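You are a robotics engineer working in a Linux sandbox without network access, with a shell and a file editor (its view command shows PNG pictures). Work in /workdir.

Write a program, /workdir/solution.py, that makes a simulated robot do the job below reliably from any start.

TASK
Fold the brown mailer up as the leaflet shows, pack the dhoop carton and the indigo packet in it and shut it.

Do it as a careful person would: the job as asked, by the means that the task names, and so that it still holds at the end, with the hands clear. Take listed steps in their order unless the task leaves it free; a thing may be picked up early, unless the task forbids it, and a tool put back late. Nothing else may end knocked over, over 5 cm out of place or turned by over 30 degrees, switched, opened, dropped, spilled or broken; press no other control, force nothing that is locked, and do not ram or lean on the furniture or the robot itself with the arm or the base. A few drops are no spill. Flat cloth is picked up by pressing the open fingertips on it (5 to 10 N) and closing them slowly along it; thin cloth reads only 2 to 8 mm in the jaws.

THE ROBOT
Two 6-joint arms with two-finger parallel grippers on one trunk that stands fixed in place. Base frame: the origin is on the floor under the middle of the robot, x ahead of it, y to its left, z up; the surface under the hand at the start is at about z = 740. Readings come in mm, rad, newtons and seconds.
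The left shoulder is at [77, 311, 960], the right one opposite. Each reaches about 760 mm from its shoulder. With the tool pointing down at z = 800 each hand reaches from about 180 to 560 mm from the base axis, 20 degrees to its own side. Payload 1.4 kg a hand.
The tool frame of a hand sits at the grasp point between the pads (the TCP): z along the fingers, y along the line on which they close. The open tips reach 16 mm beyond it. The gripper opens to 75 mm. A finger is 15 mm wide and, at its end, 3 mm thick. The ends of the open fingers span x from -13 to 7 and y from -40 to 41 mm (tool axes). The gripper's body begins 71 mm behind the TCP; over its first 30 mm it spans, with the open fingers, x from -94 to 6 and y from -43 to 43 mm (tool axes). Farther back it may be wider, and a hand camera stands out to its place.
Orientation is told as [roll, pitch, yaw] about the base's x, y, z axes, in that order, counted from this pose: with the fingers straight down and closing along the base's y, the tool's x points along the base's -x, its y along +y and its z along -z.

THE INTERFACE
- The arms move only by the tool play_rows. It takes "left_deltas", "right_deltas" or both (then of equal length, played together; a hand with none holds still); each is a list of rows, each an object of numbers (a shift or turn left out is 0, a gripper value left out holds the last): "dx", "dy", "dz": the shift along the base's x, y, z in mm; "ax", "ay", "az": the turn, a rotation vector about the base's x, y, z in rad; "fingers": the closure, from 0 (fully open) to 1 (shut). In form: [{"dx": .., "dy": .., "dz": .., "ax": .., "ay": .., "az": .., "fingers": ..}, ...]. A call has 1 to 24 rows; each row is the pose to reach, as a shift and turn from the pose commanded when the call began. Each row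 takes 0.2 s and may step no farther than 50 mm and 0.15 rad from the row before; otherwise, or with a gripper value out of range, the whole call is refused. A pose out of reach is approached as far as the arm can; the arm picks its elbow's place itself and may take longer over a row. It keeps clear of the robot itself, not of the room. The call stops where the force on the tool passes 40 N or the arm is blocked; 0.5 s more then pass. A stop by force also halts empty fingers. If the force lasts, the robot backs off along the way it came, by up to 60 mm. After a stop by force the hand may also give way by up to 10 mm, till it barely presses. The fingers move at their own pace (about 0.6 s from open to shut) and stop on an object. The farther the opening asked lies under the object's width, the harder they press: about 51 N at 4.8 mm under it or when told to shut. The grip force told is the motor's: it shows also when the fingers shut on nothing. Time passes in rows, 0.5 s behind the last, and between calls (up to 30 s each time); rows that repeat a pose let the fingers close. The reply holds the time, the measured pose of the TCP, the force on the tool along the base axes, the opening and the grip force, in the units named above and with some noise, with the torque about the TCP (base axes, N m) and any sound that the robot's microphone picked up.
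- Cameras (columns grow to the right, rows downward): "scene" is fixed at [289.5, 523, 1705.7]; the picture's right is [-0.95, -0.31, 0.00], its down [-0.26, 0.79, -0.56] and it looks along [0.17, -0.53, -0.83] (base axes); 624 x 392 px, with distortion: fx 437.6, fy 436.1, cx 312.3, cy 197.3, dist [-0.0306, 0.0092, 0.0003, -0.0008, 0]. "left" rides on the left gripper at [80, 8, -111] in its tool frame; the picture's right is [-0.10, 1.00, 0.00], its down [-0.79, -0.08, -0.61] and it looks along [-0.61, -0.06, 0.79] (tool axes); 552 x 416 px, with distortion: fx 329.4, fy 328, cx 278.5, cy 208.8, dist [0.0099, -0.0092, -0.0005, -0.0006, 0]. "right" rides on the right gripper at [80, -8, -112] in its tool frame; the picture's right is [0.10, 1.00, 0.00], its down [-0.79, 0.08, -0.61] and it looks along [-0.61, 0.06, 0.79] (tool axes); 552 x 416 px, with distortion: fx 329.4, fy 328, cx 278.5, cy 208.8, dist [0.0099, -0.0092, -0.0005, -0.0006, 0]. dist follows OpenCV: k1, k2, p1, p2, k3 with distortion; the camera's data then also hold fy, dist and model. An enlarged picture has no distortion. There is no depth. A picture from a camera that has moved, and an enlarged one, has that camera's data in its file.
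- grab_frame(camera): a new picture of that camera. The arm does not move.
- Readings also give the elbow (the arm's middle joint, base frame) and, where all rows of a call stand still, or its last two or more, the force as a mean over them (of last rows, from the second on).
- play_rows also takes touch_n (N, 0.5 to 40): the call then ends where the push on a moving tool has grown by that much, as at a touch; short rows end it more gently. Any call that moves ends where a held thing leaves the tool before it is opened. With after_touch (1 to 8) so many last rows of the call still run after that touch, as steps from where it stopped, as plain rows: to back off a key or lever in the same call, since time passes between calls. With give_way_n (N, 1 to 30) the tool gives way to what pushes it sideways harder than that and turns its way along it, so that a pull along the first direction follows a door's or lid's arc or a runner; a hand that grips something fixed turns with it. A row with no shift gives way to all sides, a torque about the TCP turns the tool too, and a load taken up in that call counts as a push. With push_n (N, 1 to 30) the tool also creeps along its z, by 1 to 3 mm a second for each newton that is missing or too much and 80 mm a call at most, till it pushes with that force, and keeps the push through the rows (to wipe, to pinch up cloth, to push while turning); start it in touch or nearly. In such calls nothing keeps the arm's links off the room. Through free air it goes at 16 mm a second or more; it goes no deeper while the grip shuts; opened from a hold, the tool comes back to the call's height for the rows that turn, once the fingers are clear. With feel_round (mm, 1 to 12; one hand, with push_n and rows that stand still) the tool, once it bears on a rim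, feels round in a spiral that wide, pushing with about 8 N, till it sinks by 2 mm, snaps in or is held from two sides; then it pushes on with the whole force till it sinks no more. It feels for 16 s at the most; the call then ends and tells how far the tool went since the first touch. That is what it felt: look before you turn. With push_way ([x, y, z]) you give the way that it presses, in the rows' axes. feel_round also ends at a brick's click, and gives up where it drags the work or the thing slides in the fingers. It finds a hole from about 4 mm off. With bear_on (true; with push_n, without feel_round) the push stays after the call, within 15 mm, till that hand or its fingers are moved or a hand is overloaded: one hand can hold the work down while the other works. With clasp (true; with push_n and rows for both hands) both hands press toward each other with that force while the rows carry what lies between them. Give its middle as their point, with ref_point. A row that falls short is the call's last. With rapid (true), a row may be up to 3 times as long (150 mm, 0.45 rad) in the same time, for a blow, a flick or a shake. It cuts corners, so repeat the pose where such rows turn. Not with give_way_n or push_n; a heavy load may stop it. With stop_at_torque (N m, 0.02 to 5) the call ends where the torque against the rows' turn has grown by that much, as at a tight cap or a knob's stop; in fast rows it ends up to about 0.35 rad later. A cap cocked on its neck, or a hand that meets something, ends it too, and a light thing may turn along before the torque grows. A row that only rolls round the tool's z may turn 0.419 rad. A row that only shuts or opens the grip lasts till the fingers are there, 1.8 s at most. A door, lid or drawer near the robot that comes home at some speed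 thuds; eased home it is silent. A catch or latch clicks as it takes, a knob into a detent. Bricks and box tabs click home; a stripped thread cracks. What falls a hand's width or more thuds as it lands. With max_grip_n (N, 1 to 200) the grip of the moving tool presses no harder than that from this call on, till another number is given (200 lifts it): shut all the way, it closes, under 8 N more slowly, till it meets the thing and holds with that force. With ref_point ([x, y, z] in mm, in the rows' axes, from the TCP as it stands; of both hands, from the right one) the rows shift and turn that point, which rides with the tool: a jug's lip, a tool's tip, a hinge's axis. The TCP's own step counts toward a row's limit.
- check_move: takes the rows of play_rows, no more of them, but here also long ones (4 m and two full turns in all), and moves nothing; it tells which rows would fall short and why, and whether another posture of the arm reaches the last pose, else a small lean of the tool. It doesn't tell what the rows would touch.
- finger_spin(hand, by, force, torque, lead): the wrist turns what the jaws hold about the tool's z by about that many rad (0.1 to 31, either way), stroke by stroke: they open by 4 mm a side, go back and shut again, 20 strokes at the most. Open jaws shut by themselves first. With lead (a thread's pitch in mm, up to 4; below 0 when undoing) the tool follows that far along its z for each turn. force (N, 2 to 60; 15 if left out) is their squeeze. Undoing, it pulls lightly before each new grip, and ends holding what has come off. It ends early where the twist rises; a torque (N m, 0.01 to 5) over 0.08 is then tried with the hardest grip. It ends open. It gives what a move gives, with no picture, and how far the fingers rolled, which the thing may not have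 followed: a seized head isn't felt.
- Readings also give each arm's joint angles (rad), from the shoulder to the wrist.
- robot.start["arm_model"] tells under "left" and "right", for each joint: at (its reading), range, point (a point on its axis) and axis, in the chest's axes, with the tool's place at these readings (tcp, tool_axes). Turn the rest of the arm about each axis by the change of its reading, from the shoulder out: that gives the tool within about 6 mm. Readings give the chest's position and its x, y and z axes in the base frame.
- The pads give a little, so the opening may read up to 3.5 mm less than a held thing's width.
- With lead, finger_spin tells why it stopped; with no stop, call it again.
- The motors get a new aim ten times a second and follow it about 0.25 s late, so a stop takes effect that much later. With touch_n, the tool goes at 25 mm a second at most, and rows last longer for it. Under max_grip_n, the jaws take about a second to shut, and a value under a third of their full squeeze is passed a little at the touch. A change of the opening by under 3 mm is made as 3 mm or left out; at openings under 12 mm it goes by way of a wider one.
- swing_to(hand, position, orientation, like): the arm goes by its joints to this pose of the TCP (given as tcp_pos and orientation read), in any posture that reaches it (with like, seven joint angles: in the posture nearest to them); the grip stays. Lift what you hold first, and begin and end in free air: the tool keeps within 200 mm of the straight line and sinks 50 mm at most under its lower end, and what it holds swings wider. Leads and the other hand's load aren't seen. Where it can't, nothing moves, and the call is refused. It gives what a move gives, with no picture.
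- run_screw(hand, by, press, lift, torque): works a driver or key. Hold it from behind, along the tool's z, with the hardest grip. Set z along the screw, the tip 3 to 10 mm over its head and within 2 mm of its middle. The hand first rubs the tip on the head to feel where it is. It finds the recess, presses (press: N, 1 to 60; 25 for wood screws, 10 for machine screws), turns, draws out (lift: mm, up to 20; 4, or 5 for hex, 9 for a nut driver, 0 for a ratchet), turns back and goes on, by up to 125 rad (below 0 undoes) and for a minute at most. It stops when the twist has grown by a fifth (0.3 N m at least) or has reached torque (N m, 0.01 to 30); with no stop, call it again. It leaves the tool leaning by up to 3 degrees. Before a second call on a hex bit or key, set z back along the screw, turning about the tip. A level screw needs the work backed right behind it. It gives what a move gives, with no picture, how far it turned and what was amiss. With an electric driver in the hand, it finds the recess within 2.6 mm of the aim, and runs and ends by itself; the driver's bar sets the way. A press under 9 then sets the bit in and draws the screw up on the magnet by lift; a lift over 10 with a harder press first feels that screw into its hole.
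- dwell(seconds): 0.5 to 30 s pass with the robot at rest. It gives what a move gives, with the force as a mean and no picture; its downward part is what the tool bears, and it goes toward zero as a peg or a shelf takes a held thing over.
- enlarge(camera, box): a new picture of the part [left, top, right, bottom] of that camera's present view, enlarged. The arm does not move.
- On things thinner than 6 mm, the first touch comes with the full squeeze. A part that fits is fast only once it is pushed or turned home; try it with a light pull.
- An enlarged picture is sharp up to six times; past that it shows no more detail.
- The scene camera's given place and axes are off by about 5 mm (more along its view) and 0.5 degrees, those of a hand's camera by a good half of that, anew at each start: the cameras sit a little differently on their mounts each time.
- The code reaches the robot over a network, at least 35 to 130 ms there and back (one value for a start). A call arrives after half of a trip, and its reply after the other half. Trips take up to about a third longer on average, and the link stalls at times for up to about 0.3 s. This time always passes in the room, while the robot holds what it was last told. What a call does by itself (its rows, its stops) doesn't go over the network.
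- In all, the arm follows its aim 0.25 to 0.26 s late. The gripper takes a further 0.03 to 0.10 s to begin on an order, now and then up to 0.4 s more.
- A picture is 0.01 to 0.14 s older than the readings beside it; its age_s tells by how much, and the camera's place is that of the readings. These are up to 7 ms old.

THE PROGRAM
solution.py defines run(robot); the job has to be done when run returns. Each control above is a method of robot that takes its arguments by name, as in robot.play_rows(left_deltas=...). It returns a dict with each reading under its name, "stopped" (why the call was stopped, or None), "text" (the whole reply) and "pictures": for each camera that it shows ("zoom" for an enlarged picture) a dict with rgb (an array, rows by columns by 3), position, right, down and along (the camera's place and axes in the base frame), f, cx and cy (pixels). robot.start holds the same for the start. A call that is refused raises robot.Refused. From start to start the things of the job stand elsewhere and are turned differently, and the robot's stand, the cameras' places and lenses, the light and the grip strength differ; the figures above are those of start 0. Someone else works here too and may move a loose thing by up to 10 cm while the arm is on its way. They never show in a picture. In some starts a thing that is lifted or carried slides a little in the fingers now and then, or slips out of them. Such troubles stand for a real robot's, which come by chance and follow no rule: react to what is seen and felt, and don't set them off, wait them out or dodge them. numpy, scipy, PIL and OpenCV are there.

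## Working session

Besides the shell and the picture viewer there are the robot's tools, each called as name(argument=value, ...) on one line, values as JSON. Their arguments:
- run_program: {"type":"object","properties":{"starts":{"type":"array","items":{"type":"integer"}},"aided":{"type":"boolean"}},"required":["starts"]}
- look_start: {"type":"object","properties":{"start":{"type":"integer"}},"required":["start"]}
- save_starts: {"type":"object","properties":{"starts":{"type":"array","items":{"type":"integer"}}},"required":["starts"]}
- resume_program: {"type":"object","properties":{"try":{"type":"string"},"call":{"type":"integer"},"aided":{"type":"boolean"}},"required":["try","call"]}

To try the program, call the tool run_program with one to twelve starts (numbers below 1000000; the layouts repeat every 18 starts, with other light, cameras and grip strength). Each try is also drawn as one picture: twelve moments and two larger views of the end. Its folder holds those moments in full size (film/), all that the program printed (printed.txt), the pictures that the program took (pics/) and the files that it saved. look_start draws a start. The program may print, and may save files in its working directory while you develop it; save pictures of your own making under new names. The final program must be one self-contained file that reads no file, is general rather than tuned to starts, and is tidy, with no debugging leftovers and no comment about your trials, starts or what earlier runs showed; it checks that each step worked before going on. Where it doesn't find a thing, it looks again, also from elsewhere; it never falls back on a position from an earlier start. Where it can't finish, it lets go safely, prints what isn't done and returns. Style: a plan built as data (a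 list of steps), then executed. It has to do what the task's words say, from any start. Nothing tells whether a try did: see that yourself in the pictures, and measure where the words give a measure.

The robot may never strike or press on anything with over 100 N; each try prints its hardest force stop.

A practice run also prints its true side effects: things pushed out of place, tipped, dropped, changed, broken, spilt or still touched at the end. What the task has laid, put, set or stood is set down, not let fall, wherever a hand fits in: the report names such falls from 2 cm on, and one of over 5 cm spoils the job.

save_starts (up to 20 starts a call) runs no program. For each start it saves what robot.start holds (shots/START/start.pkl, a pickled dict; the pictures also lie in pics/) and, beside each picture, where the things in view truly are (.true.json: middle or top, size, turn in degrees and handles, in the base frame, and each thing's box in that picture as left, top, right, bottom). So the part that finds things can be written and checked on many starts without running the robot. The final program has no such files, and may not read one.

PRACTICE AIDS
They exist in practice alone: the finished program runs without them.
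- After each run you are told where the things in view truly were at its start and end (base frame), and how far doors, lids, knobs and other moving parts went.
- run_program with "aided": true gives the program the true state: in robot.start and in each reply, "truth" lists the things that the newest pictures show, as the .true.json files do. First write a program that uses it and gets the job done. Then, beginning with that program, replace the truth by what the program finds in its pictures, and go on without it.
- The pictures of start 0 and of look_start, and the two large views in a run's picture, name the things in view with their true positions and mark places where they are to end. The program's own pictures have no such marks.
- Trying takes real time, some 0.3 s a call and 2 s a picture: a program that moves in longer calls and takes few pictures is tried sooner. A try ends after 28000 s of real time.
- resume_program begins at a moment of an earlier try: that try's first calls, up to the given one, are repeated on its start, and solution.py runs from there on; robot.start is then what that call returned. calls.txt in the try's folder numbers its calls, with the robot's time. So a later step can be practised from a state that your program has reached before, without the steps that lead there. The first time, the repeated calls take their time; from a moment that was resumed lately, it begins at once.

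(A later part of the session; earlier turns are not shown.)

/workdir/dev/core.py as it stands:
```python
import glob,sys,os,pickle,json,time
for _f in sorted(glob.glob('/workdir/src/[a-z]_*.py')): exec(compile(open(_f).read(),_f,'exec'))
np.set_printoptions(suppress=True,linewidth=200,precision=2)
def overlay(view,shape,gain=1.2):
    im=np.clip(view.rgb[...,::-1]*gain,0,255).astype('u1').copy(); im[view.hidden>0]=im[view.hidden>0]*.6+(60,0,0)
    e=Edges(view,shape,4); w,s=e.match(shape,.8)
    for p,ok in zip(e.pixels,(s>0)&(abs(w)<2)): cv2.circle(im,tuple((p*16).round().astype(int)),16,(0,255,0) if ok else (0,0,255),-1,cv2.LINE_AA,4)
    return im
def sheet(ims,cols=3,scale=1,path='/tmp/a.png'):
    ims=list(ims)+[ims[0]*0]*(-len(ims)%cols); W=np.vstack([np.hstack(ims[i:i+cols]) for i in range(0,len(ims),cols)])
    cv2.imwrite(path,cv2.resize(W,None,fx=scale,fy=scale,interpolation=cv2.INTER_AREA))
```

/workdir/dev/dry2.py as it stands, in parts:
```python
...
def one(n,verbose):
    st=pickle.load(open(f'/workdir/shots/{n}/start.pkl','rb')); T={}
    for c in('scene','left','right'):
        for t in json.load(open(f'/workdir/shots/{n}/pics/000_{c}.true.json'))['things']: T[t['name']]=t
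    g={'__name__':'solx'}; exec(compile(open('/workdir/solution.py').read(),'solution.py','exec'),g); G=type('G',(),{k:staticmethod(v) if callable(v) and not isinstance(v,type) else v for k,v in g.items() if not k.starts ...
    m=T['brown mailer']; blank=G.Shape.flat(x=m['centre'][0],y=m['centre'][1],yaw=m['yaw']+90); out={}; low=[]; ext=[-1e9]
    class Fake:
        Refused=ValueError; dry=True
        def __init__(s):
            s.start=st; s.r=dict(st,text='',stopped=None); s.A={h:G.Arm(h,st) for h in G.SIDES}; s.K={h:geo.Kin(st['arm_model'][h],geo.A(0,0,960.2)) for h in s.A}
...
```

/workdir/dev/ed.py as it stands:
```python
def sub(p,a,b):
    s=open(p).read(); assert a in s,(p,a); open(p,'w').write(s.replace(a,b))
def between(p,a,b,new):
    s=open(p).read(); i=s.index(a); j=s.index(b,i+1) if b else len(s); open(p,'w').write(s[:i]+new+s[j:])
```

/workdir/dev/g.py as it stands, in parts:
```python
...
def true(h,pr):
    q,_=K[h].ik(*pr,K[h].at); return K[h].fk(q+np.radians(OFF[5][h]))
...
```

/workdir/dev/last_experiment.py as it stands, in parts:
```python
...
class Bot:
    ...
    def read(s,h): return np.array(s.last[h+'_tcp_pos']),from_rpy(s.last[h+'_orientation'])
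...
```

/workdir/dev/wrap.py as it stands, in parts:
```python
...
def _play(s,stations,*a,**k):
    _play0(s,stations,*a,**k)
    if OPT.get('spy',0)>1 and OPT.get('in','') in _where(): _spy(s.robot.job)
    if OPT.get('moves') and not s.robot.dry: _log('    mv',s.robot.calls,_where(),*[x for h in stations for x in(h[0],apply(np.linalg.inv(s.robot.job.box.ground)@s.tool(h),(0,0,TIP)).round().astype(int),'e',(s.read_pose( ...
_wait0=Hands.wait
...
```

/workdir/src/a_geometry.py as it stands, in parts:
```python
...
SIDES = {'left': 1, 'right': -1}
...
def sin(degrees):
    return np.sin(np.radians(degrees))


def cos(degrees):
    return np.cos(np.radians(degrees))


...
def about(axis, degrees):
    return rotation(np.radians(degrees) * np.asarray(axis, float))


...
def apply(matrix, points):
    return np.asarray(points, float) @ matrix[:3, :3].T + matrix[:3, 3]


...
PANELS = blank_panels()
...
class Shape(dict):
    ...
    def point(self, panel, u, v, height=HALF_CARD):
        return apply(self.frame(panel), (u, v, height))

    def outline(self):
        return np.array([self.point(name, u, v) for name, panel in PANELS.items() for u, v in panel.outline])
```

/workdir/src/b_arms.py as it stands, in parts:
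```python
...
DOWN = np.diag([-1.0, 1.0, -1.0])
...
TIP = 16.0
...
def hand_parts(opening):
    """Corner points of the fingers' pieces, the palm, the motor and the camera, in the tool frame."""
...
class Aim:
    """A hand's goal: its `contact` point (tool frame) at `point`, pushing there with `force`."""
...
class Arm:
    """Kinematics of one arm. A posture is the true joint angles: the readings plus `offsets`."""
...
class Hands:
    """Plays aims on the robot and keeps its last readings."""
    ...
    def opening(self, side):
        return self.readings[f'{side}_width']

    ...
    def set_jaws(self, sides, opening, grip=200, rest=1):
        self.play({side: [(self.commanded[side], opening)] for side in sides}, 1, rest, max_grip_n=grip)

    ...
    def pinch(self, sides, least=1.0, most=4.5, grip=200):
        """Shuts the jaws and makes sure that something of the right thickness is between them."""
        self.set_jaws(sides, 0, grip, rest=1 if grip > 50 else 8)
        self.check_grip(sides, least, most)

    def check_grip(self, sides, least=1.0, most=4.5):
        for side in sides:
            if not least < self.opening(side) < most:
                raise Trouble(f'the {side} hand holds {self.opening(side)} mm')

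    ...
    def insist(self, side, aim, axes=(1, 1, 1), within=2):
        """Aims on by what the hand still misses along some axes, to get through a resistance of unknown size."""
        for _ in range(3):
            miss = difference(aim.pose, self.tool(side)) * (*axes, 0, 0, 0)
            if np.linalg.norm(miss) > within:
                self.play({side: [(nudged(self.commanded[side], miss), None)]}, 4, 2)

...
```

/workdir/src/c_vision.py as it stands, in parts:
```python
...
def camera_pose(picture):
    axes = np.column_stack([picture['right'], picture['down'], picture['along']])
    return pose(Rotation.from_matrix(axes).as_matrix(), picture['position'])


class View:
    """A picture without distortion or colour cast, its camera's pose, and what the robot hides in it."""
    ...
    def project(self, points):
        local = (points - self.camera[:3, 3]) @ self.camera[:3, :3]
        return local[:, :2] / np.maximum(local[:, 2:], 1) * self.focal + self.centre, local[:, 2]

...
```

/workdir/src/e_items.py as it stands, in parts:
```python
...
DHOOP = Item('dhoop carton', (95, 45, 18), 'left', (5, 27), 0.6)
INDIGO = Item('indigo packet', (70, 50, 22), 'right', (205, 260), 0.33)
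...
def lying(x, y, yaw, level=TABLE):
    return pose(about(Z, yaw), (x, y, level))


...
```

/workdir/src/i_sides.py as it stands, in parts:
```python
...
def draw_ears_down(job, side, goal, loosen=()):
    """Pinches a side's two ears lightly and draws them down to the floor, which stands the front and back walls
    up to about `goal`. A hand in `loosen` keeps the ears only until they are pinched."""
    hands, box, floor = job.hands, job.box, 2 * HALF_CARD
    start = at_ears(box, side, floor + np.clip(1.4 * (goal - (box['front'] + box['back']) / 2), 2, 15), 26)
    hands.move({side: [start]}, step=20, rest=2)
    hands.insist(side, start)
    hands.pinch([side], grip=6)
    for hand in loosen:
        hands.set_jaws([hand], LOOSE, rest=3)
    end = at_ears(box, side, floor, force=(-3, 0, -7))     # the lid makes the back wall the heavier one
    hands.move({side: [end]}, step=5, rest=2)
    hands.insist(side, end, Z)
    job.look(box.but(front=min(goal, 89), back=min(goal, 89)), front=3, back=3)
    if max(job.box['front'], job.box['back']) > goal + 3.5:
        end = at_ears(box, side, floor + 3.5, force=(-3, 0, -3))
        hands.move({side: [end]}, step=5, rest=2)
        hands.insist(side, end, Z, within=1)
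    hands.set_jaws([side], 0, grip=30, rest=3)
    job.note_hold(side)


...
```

```bash
cd /workdir && ./lg -1 'mv.*(raise_outer|roll_inner|lift_off|hold_wall)' | cut -c1-180
```

```text
### runs/060_start5
== fold the left side wall call 161 t=358 real 0
    mv 162 fold_side r [-38, -87, 196] e [-1, 0, 2] F [-8, 0, -2] w74.8
 look 164 fold_side q0.86 n557 err[0.4 1.6 1.1] 388,-3,-0 y2.3 p-0 r-0 F=76 B=76 L=-38(+9) lfe=86 lbe=86 lt=7(-7) li=58(+9) rfe=86(+3) rbe=86(-5)
    mv 165 fold_side/clamp_ears r [0, -92, 108] e [0, -1, -2] F [2, 1, -1] w26.2
    mv 166 fold_side/clamp_ears r [0, -91, 73] e [0, 0, 3] F [-2, -2, 1] w26.2
    mv 167 clamp_ears/draw_ears_down r [0, -89, 21] e [0, 2, 3] F [0, 0, 1] w26.2
    mv 168 draw_ears_down/insist r [0, -91, 18] e [0, 2, 3] F [0, 0, 1] w26.2
    mv 169 draw_ears_down/pinch r [0, -92, 17] e [0, 1, 2] F [-1, 0, 1] w2.1
    mv 170 clamp_ears/draw_ears_down r [-2, -89, 13] e [41, 19, 32] F [0, -2, 12] w2.1
    mv 171 draw_ears_down/insist r [0, -83, 11] e [43, 24, 40] F [-1, 1, 17] w2.3
    mv 172 draw_ears_down/insist r [1, -73, 2] e [43, 34, 39] F [-2, 1, 18] w3.8
 look 174 clamp_ears/draw_ears_down q0.72 n238 err[0.1 1.7 0.8] 388,-2,-0 y2.3 p-0 r0 F=90 B=84 lfe=86(-3) lbe=86(+5) lt=7(-7) li=58(+9) rfe=109(-20) rbe=110(-26) ri=34(+3)
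    mv 175 clamp_ears/draw_ears_down r [2, -74, 2] e [43, 33, 39] F [-2, 0, 18] w3.1
   spy wait 388,-3,-0 y2.1 p0 r0 F=90 B=84 L=-38 lfe=89 lbe=89 lo=86 li=22 rfe=109 rbe=109 ri=34
 look 184 fold_side/raise_outer_wall q0.84 n321 err[-2.0 2.5 0.8] 388,-3,-0 y1.9 p-0 r0 F=90 B=84 L=-38(+9) lfe=86 lbe=86(+4) li=34 rfe=109(-14) rbe=109(-26) ri=34(+4)
 look 200 fold_side/roll_inner_wall q0.80 n155 err[1.2 1.1 0.7] 388,-3,-0 y1.9 p-0 r0 F=89 B=84(-9) lfe=90(-5) lbe=90 lo=90 lt=78(-13) li=102(+13) rfe=108(-14) rbe=109(-25) ri=34(+
    mv 201 fold_side/press_tabs_home l [-12, 92, 27] e [0, 0, 1] F [-1, 0, 1] w12.6
    mv 202 fold_side/press_tabs_home l [24, 91, 28] e [-1, 1, -2] F [0, -1, 1] w12.6
  >> 203 fold_side/press_tabs_home heard: click, click
    mv 203 fold_side/press_tabs_home l [18, 91, 14] e [33, -26, 36] F [-2, 0, 14] w12.6
    mv 204 fold_side/press_tabs_home l [17, 91, 12] e [53, -41, 54] F [-2, 1, 25] w12.6
    mv 205 fold_side/press_tabs_home l [9, 91, 34] e [-1, 1, -2] F [-1, 0, -1] w12.6
    mv 212 fold_side l [-30, 91, 195] e [-2, 0, 0] F [-2, 0, -1] w74.3 r [-36, -88, 195] e [-1, -1, 0] F [-2, -1, 0] w75.0
 look 214 fold_side q0.87 n786 err[0.6 4.8 0.7] 389,-3,-0 y2.2 p-0 r0 F=89 L=-38 lfe=90(-4) lbe=90 lo=90 lt=90 li=89 rfe=87 rbe=86
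stopped
end real 205
```

```bash
cd /workdir && cat > /tmp/e.py <<'EOF'
exec(open('dev/ed.py').read())
p='src/i_sides.py'
sub(p,"    hands.pinch([side], grip=6)\n","    hands.set_jaws([side], 2.2, grip=6, rest=8)     # asked to shut all the way, they would squeeze thin card fully\n    hands.check_grip([side])\n")
sub(p,"hands.insist(side, end, Z)","hands.insist(side, end, Y + Z)")
sub(p,"hands.insist(side, end, Z, within=1)","hands.insist(side, end, Y + Z, within=1)")
sub('dev/wrap.py',"'w%.1f'%s.opening(h)","'w%.1f g%.0f'%(s.opening(h),s.readings[h+'_grip_force'])")
EOF
python3 /tmp/e.py; export OMP_NUM_THREADS=1; ./b "runs/057:wings" spy=2 in=wing moves=1 && python3 dev/dry2.py 5 -v -h; sed -n '/^def LT/,/^def run/p' dev/seq.py | cut -c1-260 | head -34
```

```text
resume runs/057_start5 310 fold the wings
--- 5: 37 calls 
  fold the wings: [fold_wings r hits right_wing 2] [fold_wings lim rj4 3] [fold_wing l hits left_wing -1]
  shut the lid: [shut_lid lim lj4 3] [shut_lid r hits flap -1] [shut_lid l hits flap 3]
def LT(a,h,al,ps=None):
    g=dict(a)
    if ps is not None: g['lid']=ps-g['back wall']
    s,c=sc(al); return frames(g)['lid'][0]@tool((-c,-s*SG[h],0),(-1,0,0))
def LP(a,h,s,v,n): return on(a,'lid',121.5+s,SG[h]*v,1.5+n)
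def LH(a,h,f,F=None,back=0,ps=None,al=76,s=68,v=84,n=0):
    T=LT(a,h,al,ps); return wp(LP(a,h,s,v,n)-back*T[:,2],T,f,F,(0,0,0),a)
def fingerA(a,T,P,w,F):
    Rl=frames(a)['lid'][0]; return wp(P,T,1-w/75,F,(0,np.sign(T[:,1]@Rl[:,2])*(w/2+1),16),a)
def WF(a,h,W,w,F=0,r=35,gap=0,al=74,s0=46):
    g=a(**{h[0]+'w':W}); s,c=sc(W); d=2.5+gap
    return fingerA(g,LT(g,h,al),LP(g,h,s0,82.2+r*c+d*s,r*s-d*c),w,F*frames(g)[h+' lid wing'][0][:,2])
def TF(a,h,W,w,F=0,r=35,gap=0,v=25,lean=48):
    g=a(T=W); s,c=sc(W); d=2.5+gap; sl,cl=sc(lean); T=LT(g,h,lean)
    return fingerA(g,T,LP(g,h,109.3+r*c+d*s,v,r*s-d*c),w,F*frames(g)['tuck flap'][0][:,2])
def lidup(b,a):
    b.grab('scene'); b.centre(); b.ang.update({'back wall':89,'front wall':89,'lid':-40})
    if b.dry: b.o=A(389,5,740)
    h='right'
    b.do('a',right=[LH(a(L=-34),h,.2,back=72,ps=76),LH(a(L=-34),h,.2,ps=70)],hold=1); b.see('at',(h,'scene'),[h])
    b.do('b',right=[LH(a(L=-25),h,1)],hold=3); b.see('grip',('scene',),[h])
    b.do('c',right=[LH(a(L=L),h,1,(0,0,-1)) for L in(-15,-5,5)],hold=1); b.see('up',('scene',),[h])
def flap(b,a):
    h='left'; H=lambda w:at(LH(w['ang'],'right',1,A(0,0,-.5)-.6*w['F']),w['p'])
    b.do('a',left=[TF(a,h,0,55,r=50,v=150,gap=20),TF(a,h,0,55,gap=15)],hold=1); b.see('at',(h,'scene'))
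    for P in(((0,55,1),(20,55,5),(45,55,5)),((70,55,5),(95,55,4),(120,52,4)),((140,38,3),(160,24,1))):
        W=[TF(a,h,*x) for x in P]; b.do('b',left=W,right=[H(w) for w in W],v=12,hold=1); b.see('s',('scene',))
    W=[TF(a,h,178,0,gap=1.5)]; b.do('c',left=W,right=[H(w) for w in W],hold=4); b.see('pinch',(h,'scene')); b.r.dwell(seconds=14)
    b.do('d',left=[TF(a,h,*x) for x in((150,40),(125,55),(100,60))]+[TF(a,h,100,60,gap=20),TF(a,h,100,60,gap=30,v=160)],v=15,hold=1); b.see('rel',(h,'scene'))
def wing(b,a,h,H):
    b.do('a',**{h:[WF(a,h,0,55,r=80,gap=20),WF(a,h,0,55,gap=15)]},hold=1); b.see('at',(h,'scene'))
    for P in(((0,55,1),(20,55,3.5),(45,55,3.5)),((70,55,3),(95,55,3),(120,52,3)),((140,38,2),(160,24,1))):
        W=[WF(a,h,*x) for x in P]; b.do('b',**{h:W,OTH[h]:[at(H(w['ang'],-.6*w['F']),w['p']) for w in W]},v=12,hold=1); b.see('s',('scene',))
    b.do('c',**{h:[WP(a(**{h[0]+'w':178}),h)]},hold=4); b.see('pinch',(h,'scene'))
```

```bash
cd /workdir && export OMP_NUM_THREADS=1; cat > dev/dryitems.py <<'EOF'
_pr=f.play_rows
def _p(**k):
    r=_pr(**k); j=f.job
    if j.room:
        P=np.array([j.box.point(n,*(np.array(a)+(np.array(b)-a)*t)) for n,p in G.PANELS.items() for a,b in zip(p.outline,p.outline[1:]+p.outline[:1]) for t in(0,.25,.5,.75)]); low.append(('B '+f.step,P[P[:,2]<764]))
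    return r
f.play_rows=_p
EOF
./b && python3 dev/dry2.py > /tmp/dry.txt; cat > /tmp/t5.py <<'EOF'
import pickle,json,numpy as np,cv2
ims=[]
for n in range(18):
    low,room,lane=pickle.load(open(f'/tmp/dry{n}/low.pkl','rb')); T={}
    for c in('scene','left','right'):
        for t in json.load(open(f'/workdir/shots/{n}/pics/000_{c}.true.json'))['things']: T[t['name']]=t
    m=T['brown mailer']; s='%2d box %3.0f,%4.0f %3.0f lane %3.0f'%(n,*m['centre'][:2],m['yaw']+90,lane)
    im=np.full((220,340,3),255,'u1'); px=lambda P:np.c_[170-P[:,1]/3.2,220-(P[:,0]-100)/3.2].astype(int)
    for st,P in low:
        for p in px(P): cv2.circle(im,tuple(map(int,p)),1,((80,140,200) if st[0]=='B' else (0,160,0)),-1)
    for nm,sz in(('dhoop carton',(95,45)),('indigo packet',(70,50))):
        if nm not in T: s+=' | ?'; continue
        t=T[nm]; a=np.radians(t['yaw']); R=np.array([[np.cos(a),-np.sin(a)],[np.sin(a),np.cos(a)]]); c=np.array(t['centre'][:2]); sz=np.array(t['size'][:2]); best={}
        for st,P in low:
            if len(P): d=np.linalg.norm(np.maximum(np.abs((P[:,:2]-c)@R)-sz/2,0),axis=1).min(); best[st]=min(d,best.get(st,999))
        k=min(best,key=best.get); sh=np.array([77,311*np.sign(c[1])]); la=t['yaw']+(90 if sz[1]>sz[0] else 0)
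        s+=' | %3.0f,%4.0f r%3.0f off%3.0f d%3.0f %-14s'%(*c,np.linalg.norm(c-sh),(la-np.degrees(np.arctan2(*(c-sh)[::-1]))+90)%180-90,best[k],k.replace('the ','')[:14] if best[k]<25 else '')
        cv2.fillPoly(im,[px(np.array([(1,1),(1,-1),(-1,-1),(-1,1)])*sz/2@R.T+c)],(0,0,255) if nm[0]=='d' else (255,0,0))
    cv2.putText(im,str(n),(4,16),0,.6,(0,0,0),2); cv2.rectangle(im,(0,0),(339,219),(0,0,0)); ims.append(im); print(s)
cv2.imwrite('/tmp/a.png',np.vstack([np.hstack(ims[i:i+5]+[ims[0]*0]*(5-len(ims[i:i+5]))) for i in range(0,18,5)]))
EOF
python3 /tmp/t5.py
```

```text
 0 box 413, -31 -20 lane -16 | 397, 266 r323 off 35 d  0 crease back wa | 637,-256 r563 off 78 d 26               
 1 box 332,  98 -13 lane   0 | 603, 239 r531 off-82 d 20 B raise side f | 561,-287 r485 off-30 d111               
 2 box 345,  46   7 lane   0 | 416, 356 r342 off 41 d 29                | 522,-187 r462 off 27 d  7 B fold up fron
 3 box 452,  93  24 lane   0 | 499, 363 r425 off-46 d 40                | 536,-344 r460 off 82 d 57               
 4 box 353,  71 -19 lane   0 | 475, 373 r403 off-62 d 21 raise side fla | 353,-294 r277 off 46 d 12 bring blank to
 5 box 393,  37   6 lane   0 | 391, 367 r319 off-17 d 41                | 427,-303 r350 off 70 d 10 crease back wa
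 6 box 378, -69 -27 lane -34 | 303, 172 r265 off 19 d  0 B bring blank  | 615,-457 r557 off 27 d172               
 7 box 373, -28  -2 lane -14 | 501, 294 r424 off -2 d 53                | 449,-332 r373 off 81 d 30               
 8 box 393, 162  24 lane   0 | 454, 437 r397 off 34 d 54                | 619,-247 r546 off 44 d 99               
 9 box 350,  30 -19 lane   0 | 233, 365 r165 off-46 d 38                | 222,-254 r156 off 19 d 15 raise side fla
10 box 333, -95 -30 lane -48 | 526, 168 r471 off 68 d  0 shut lid       | 453,-432 r395 off-86 d 71               
11 box 275, -99  15 lane -50 | 391, 204 r332 off 90 d  0 bring blank to | 533,-332 r456 off  3 d 86               
12 box 395, 157  31 lane   0 | 453, 440 r398 off 13 d 52                | 617,-163 r560 off-87 d 32               
13 box 398,  63  11 lane   0 | 610, 297 r533 off-55 d 43                | 539,-246 r467 off 47 d 53               
14 box 315,   0  21 lane   0 | 534, 259 r460 off  0 d 37                | 491,-297 r414 off-79 d 41               
15 box 327,  25  25 lane   0 | 307, 367 r237 off 81 d  0 bring blank to | 535,-221 r467 off 61 d 43               
16 box 361,  -9  31 lane  -4 | 348, 294 r272 off -5 d  0 bring blank to | 407,-253 r335 off-84 d  0 crease back wa
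17 box 380,  66 -31 lane   0 | 471, 373 r399 off 18 d 47                | 461,-221 r394 off 32 d  0 bring blank to
```

View /tmp/a.png

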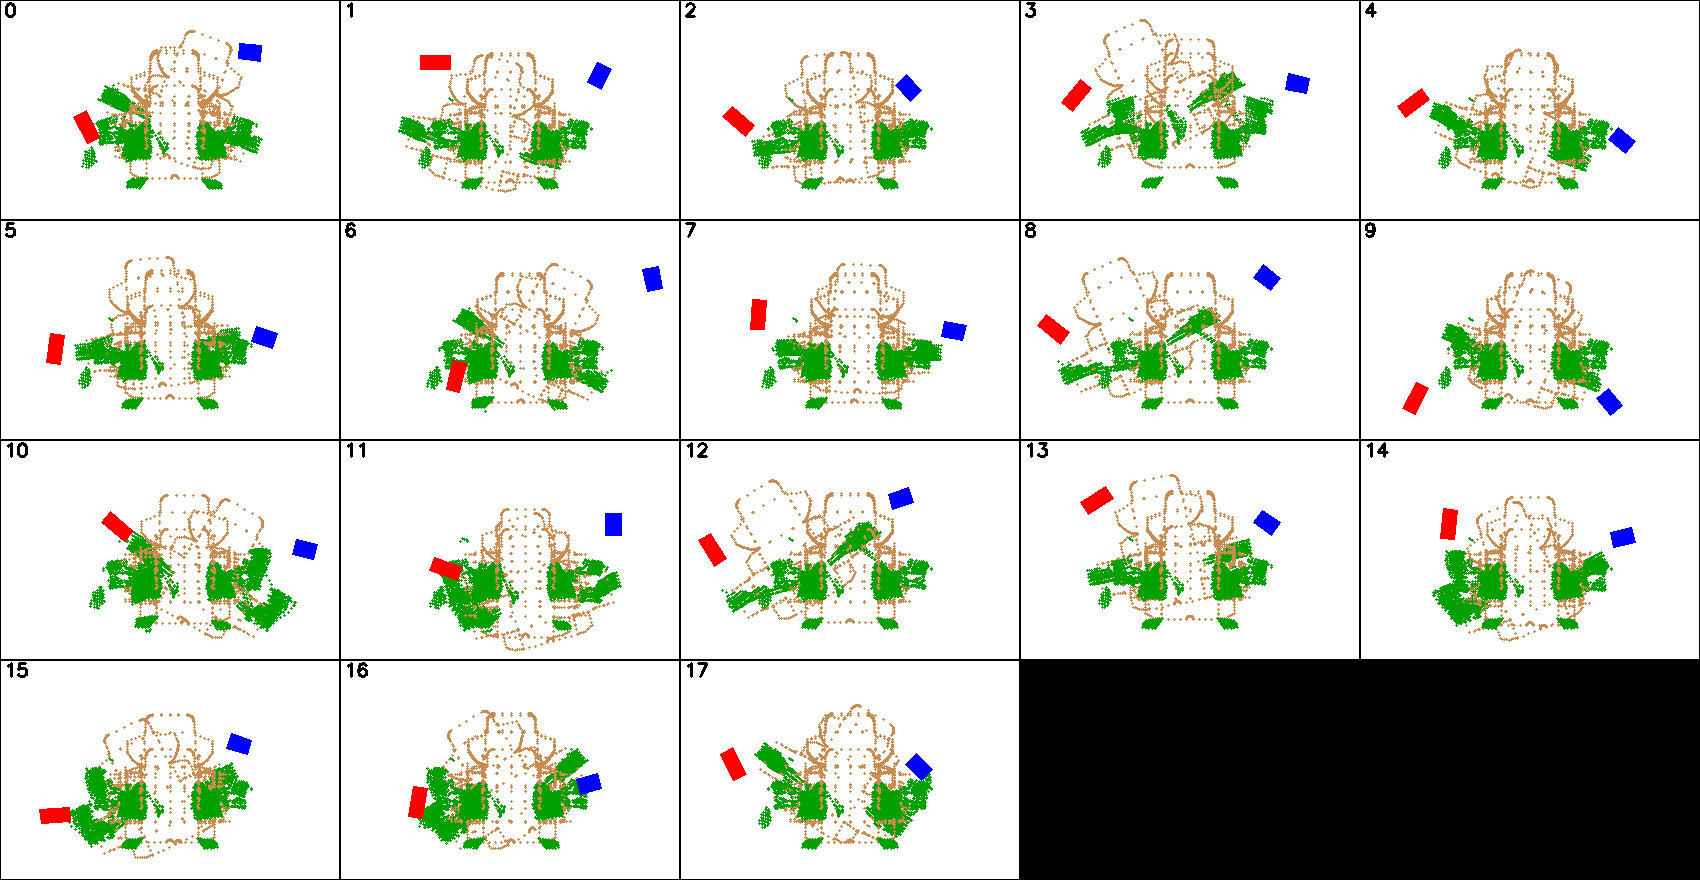

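```bash
cd /workdir && python3 - <<'EOF'
import cv2,numpy as np
ims=[]
for n in (0,6,10,11,15,16):
    for c in ('left','right'):
        im=cv2.imread(f'shots/{n}/pics/000_{c}.png'); im=cv2.resize(im,None,fx=.7,fy=.7,interpolation=cv2.INTER_AREA); cv2.putText(im,f'{n}{c[0]}',(4,20),0,.7,(0,255,255),2); ims.append(im)
cv2.imwrite('/tmp/a.png',np.vstack([np.hstack(ims[i:i+4]) for i in range(0,12,4)]))
EOF
cat /tmp/t4.py
```

```text
exec(open('/workdir/dev/core.py').read())
ims=[]
for s in range(18):
    st=pickle.load(open(f'shots/{s}/start.pkl','rb'))
    class R_: start=st
    H=Hands(R_)
    for side,item in (('left',DHOOP),('right',INDIGO)):
        pic=st['pictures'][side]; tool=H.arms[side].tool; mount=np.linalg.inv(tool)@camera_pose(pic)
        v=View(pic,camera_pose(pic),[apply(tool,p) for p in hand_parts(75)])
        if s<4: print(mount[:3,3],np.degrees(rotation_vector(mount[:3,:3])))
        T={t['name']:t for t in json.load(open(f'shots/{s}/pics/000_{side}.true.json'))['things']}
        t0=time.time(); p=find_in_view(v,item,TABLE)
        im=v.rgb[...,::-1].clip(0,255).astype('u1').copy()
        if p is not None:
            cv2.polylines(im,[cv2.convexHull(v.project(item.corners(p))[0].round().astype('i'))],True,(0,255,0))
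        t=T.get(item.name)
        if t or p is not None: print(s,item.name,t and t['box'],t and (t['centre'][:2],t['yaw']),None if p is None else (p[:2,3],np.degrees(np.arctan2(p[1,0],p[0,0])).round()),round(time.time()-t0,2)); ims.append(im)
sheet(ims,5,.6)
```

View /tmp/a.png

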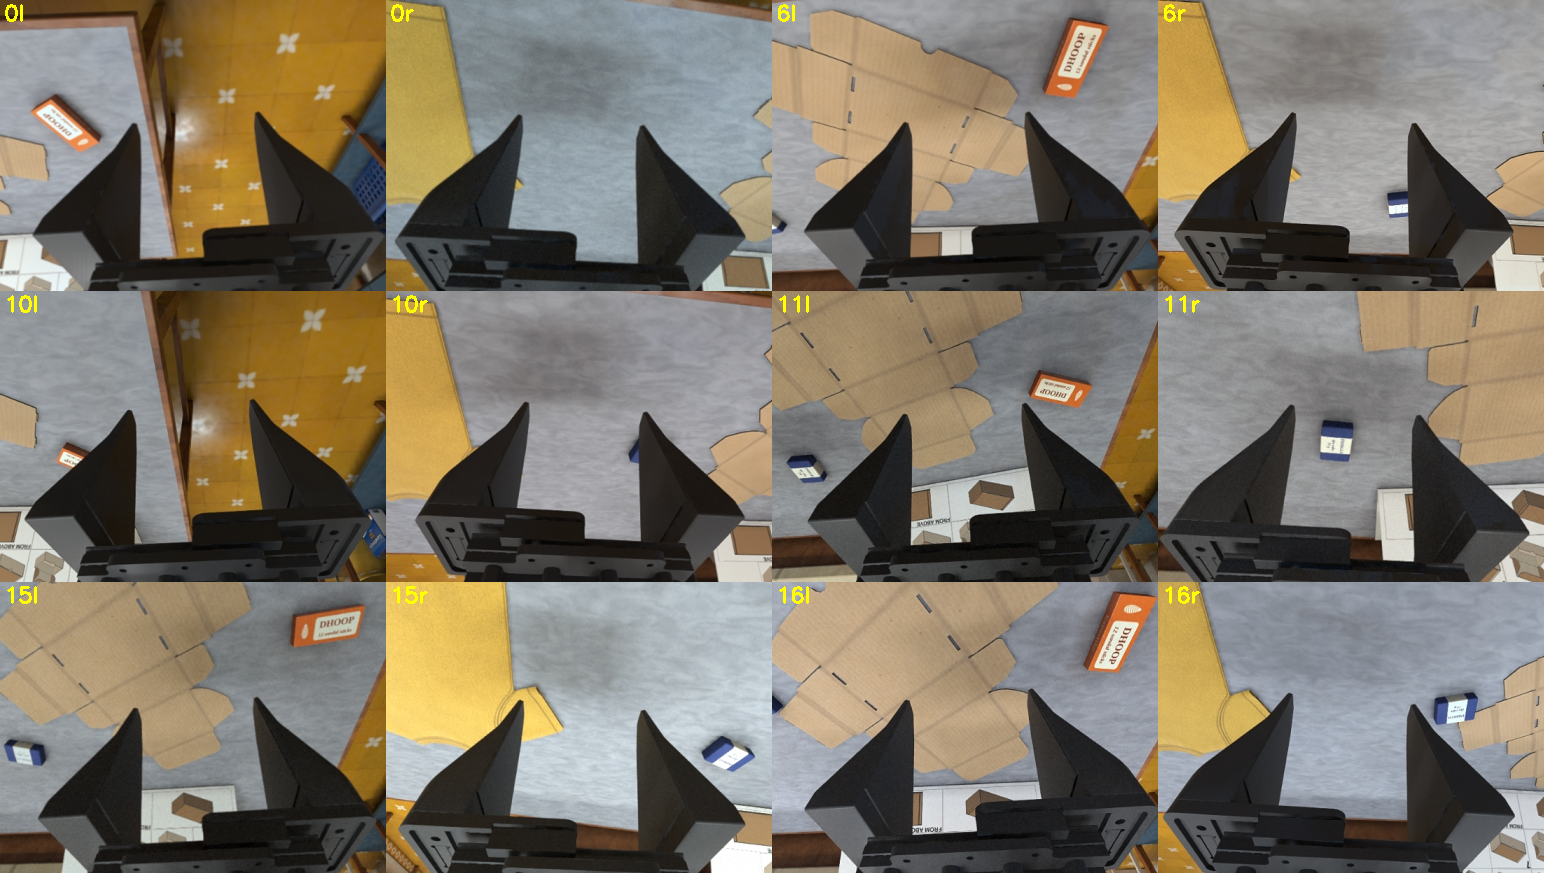

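```bash
cd /workdir && export OMP_NUM_THREADS=1; cat > /tmp/t6.py <<'EOF'
exec(open('/workdir/dev/core.py').read())
for n in range(18):
    st=pickle.load(open(f'shots/{n}/start.pkl','rb')); T={}
    for c in('scene','left','right'):
        for t in json.load(open(f'/workdir/shots/{n}/pics/000_{c}.true.json'))['things']: T[t['name']]=t
    s='%2d'%n
    for side,item in (('left',DHOOP),('right',INDIGO)):
        t=T[item.name]; arm=Arm(side,st); la=t['yaw']+(90 if t['size'][1]>t['size'][0] else 0); P=lying(*t['centre'][:2],la); c=P[:3,3]
        r=[]
        for off in (0,10):
          for tilt in (0,15,30,-15):
            best=[]
            for flip in(0,180):
              for o in {off,-off}:
                a=Aim(apply(P,(0,0,6)),P[:3,:3]@about(Z,flip)@about(X,o)@about(Y,-tilt)@DOWN,contact=(0,0,TIP)); best.append(min(arm.room(a),arm.room(replace(a,point=a.point+60*Z))))
            r.append(max(best))
        s+=' | r%3.0f '%np.linalg.norm(c[:2]-(77,311*SIDES[side]))+' '.join('%4.0f'%x for x in r)
    print(s)
EOF
python3 /tmp/t6.py; sed -i "s/t and t\['box'\],//" /tmp/t4.py; python3 /tmp/t4.py
```

```text
 0 | r323   41   53   38   23   48   50   46   29 | r563  -67  -74  -72  -64   11  -34   21   19
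 1 | r531  -43  -47  -52  -43   26   30   29   30 | r485  -50   36   63  -86   12   46   72  -74
 2 | r342   39   56   46   21   48   51   55   29 | r462   12   42   66  -72   24   51   69  -61
 3 | r425   25   44   61  -33   38   57   61   16 | r460   25   26   26   26   41   35   28   36
 4 | r403   32   43   51   18   46   56   52   32 | r277   46   42   32   33   46   48   42   41
 5 | r319   41   49   35   21   45   50   37   24 | r350   40   46   40   32   54   48   41   45
 6 | r265   22    5   -8   30   24    7   -6   32 | r557 -113  -59   47 -136  -97  -43   58 -132
 7 | r424   23   50   61 -117   23   51   63  -74 | r373   38   35   27   34   43   35   27   48
 8 | r397   29   51   59    4   38   60   62   14 | r546  -78  -50   40  -66  -69   31   57  -61
 9 | r165    3  -11  -28   13    2  -11  -27   14 | r156    3  -11  -45   12    4  -10  -27   14
10 | r471   17   31   41   14   37   49   49   20 | r395   35   32   25   36   39   32   25   46
11 | r332   38   30   21   41   39   30   22   47 | r456   10   45   71  -81   12   46   71  -85
12 | r398   28   53   55  -51   31   56   59    1 | r560  -73  -67  -68  -84   11   11  -31  -35
13 | r533  -35  -43   34    2  -40   35   53    2 | r467   13   36   55  -49   31   51   68  -43
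14 | r460    9   44   72  -83    9   45   72  -78 | r414   32   37   34   27   47   41   35   40
15 | r237   34   35   26   37   39   36   26   37 | r467   17   32   44   10   36   50   53   17
16 | r272   45   27   15   27   43   29   16   28 | r335   43   36   28   38   44   36   28   52
17 | r399   28   53   56  -44   33   57   60    4 | r394   31   51   57    8   40   61   61   16
[  80.52    9.34 -110.38] [-28.47 -31.41  91.8 ]
0 dhoop carton ([397.0, 266.0], -153.0) None 0.02
[  80.14   -7.86 -110.48] [-30.61 -27.75  81.12]
0 indigo packet ([637.0, -256.0], -96.0) None 0.0
[  79.08    7.76 -111.03] [-28.5  -31.32  91.8 ]
1 dhoop carton ([603.0, 239.0], 90.0) None 0.0
[  78.77   -7.67 -109.18] [-30.63 -27.67  81.13]
1 indigo packet ([561.0, -287.0], -27.0) None 0.0
[  79.02    7.96 -110.88] [-28.52 -31.35  91.74]
2 dhoop carton ([416.0, 356.0], -131.0) (array([417.33, 369.5 ]), np.float64(52.0)) 0.01
[  80.15   -7.87 -110.85] [-30.65 -27.72  81.07]
2 indigo packet ([522.0, -187.0], -137.0) None 0.01
[  79.24    7.43 -111.11] [-28.36 -31.35  91.75]
3 dhoop carton ([499.0, 363.0], -39.0) None 0.0
[  80.09   -7.54 -111.04] [-30.47 -27.72  81.1 ]
3 indigo packet ([536.0, -344.0], -102.0) None 0.01
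4 dhoop carton ([475.0, 373.0], -53.0) None 0.0
4 indigo packet ([353.0, -294.0], -130.0) None 0.01
5 dhoop carton ([391.0, 367.0], 173.0) None 0.01
5 indigo packet ([427.0, -303.0], -109.0) None 0.01
6 dhoop carton ([303.0, 172.0], 167.0) None 0.01
6 indigo packet ([615.0, -457.0], -168.0) None 0.0
7 dhoop carton ([501.0, 294.0], 176.0) None 0.0
7 indigo packet ([449.0, -332.0], 78.0) None 0.0
8 dhoop carton ([454.0, 437.0], -128.0) None 0.0
8 indigo packet ([619.0, -247.0], -129.0) None 0.0
9 dhoop carton ([233.0, 365.0], 153.0) None 0.0
9 indigo packet ([222.0, -254.0], 40.0) None 0.0
10 dhoop carton ([526.0, 168.0], -130.0) None 0.0
10 indigo packet ([453.0, -432.0], 76.0) None 0.0
11 dhoop carton ([391.0, 204.0], -109.0) None 0.01
11 indigo packet ([533.0, -332.0], 0.0) (array([ 548.1 , -336.07]), np.float64(179.0)) 0.01
12 dhoop carton ([453.0, 440.0], -148.0) None 0.0
12 indigo packet ([617.0, -163.0], -72.0) None 0.0
13 dhoop carton ([610.0, 297.0], -57.0) None 0.0
13 indigo packet ([539.0, -246.0], -125.0) None 0.0
14 dhoop carton ([534.0, 259.0], -6.0) None 0.0
14 indigo packet ([491.0, -297.0], -77.0) None 0.02
15 dhoop carton ([307.0, 367.0], 95.0) None 0.01
15 indigo packet ([535.0, -221.0], -108.0) None 0.01
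16 dhoop carton ([348.0, 294.0], -9.0) (array([345.8 , 296.01]), np.float64(171.0)) 0.01
16 indigo packet ([407.0, -253.0], -74.0) None 0.01
17 dhoop carton ([471.0, 373.0], -153.0) None 0.01
17 indigo packet ([461.0, -221.0], 45.0) None 0.0
```

```bash
cd /workdir && export OMP_NUM_THREADS=1; cat > /tmp/t7.py <<'EOF'
exec(open('/workdir/dev/core.py').read())
ims=[]
for s in range(18):
    st=pickle.load(open(f'shots/{s}/start.pkl','rb'))
    class R_: start=st
    H=Hands(R_)
    for side,item in (('left',DHOOP),('right',INDIGO)):
        pic=st['pictures'][side]; tool=H.arms[side].tool
        v=View(pic,camera_pose(pic),[apply(tool,p) for p in hand_parts(75)])
        T={t['name']:t for t in json.load(open(f'shots/{s}/pics/000_{side}.true.json'))['things']}; t=T.get(item.name)
        if not t or 'box' not in t and 'box_px' not in t: 
            if t and s<1: print(t)
        if not t: continue
        c=v.project(np.array([t['centre']]))[0][0]
        if not(50<c[0]<500 and 50<c[1]<330): continue
        x,y=(c-50).astype(int); rgb=v.rgb[y:y+100,x:x+100]; h,sa,va=np.moveaxis(cv2.cvtColor(rgb,cv2.COLOR_RGB2HSV),2,0)
        m=(h>item.hues[0])&(h<item.hues[1])&(sa>item.saturation)
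        m2=(h>item.hues[0]-10)&(h<item.hues[1])&(sa>item.saturation-.1)&(v.hidden[y:y+100,x:x+100]==0)
        if m2.sum()>50: print(s,side,np.percentile(h[m2],[5,50,95]),np.percentile(sa[m2],[5,25,50,95]),np.percentile(va[m2],[5,50,95]))
        a=rgb[...,::-1].clip(0,255).astype('u1'); b=a.copy(); b[m]=(0,255,0); b[v.hidden[y:y+100,x:x+100]>0]//=3; ims.append(np.hstack([a,b]))
sheet(ims,5,1.5)
EOF
python3 /tmp/t7.py
```

```text
0 left [16.55 21.71 23.51] [0.52 0.57 0.64 0.71] [ 72.43 222.1  247.44]
{'name': 'indigo packet', 'centre': [637.0, -256.0, 751.0], 'size': [70.0, 50.0, 22.0], 'yaw': -96.0, 'tilt': 0, 'foot_top_z': [740.0, 762.0]}
1 left [17.01 18.86 22.87] [0.54 0.63 0.66 0.73] [ 92.85 127.17 250.2 ]
1 right [226.08 228.66 233.67] [0.26 0.33 0.4  0.46] [ 44.73 116.72 125.96]
2 left [18.59 21.54 23.68] [0.54 0.66 0.73 0.81] [ 73.14 192.66 223.53]
3 right [226.52 228.57 234.97] [0.27 0.4  0.44 0.48] [ 44.84 139.68 148.1 ]
4 right [226.69 227.98 231.61] [0.28 0.44 0.47 0.54] [ 37.08 119.45 123.03]
5 left [16.34 21.12 23.77] [0.53 0.62 0.71 0.82] [ 79.96 167.   179.81]
5 right [226.42 227.82 230.45] [0.27 0.42 0.47 0.54] [ 37.9  121.44 125.87]
6 left [16.26 21.22 23.21] [0.53 0.63 0.72 0.79] [ 97.39 199.34 211.1 ]
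6 right [227.24 228.35 230.21] [0.29 0.43 0.48 0.55] [ 47.66  69.31 138.04]
7 left [16.48 19.52 23.97] [0.55 0.65 0.71 0.81] [ 72.14 136.15 234.86]
7 right [225.27 227.8  235.44] [0.25 0.41 0.47 0.56] [ 52.9   70.23 140.66]
8 left [16.65 18.42 26.65] [0.52 0.56 0.6  0.67] [ 93.49 120.29 253.09]
8 right [226.78 227.86 229.11] [0.34 0.46 0.52 0.54] [ 50.87  60.05 137.73]
10 left [16.43 19.38 23.64] [0.52 0.57 0.63 0.71] [ 65.23  94.77 224.35]
10 right [226.29 227.89 230.38] [0.26 0.37 0.45 0.52] [ 48.46  55.61 113.71]
11 left [17.98 21.83 24.37] [0.53 0.66 0.73 0.81] [ 79.63 189.75 210.62]
11 right [225.96 228.3  232.42] [0.29 0.43 0.47 0.56] [ 36.62 111.91 121.34]
12 left [15.42 18.21 19.93] [0.52 0.57 0.62 0.83] [ 66.84  86.1  194.98]
13 left [16.53 19.64 22.85] [0.52 0.6  0.69 0.83] [ 48.95 157.57 180.63]
13 right [227.08 228.05 229.42] [0.32 0.42 0.44 0.51] [ 47.89 138.71 148.32]
14 right [226.53 228.07 231.09] [0.26 0.4  0.45 0.49] [ 47.79 147.47 154.31]
15 left [18.51 21.27 23.14] [0.54 0.65 0.73 0.8 ] [112.41 182.48 188.99]
15 right [226.32 227.96 230.73] [0.29 0.42 0.45 0.49] [ 60.21 156.15 170.35]
16 left [16.69 21.74 24.16] [0.54 0.65 0.72 0.81] [ 98.67 215.74 229.5 ]
16 right [226.11 227.64 230.52] [0.29 0.43 0.47 0.54] [ 46.1  136.22 142.88]
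17 left [16.75 19.11 21.53] [0.52 0.57 0.62 0.74] [ 65.19 202.39 228.7 ]
17 right [222.27 225.87 228.85] [0.3  0.48 0.51 0.6 ] [ 35.19  54.78 115.6 ]
```

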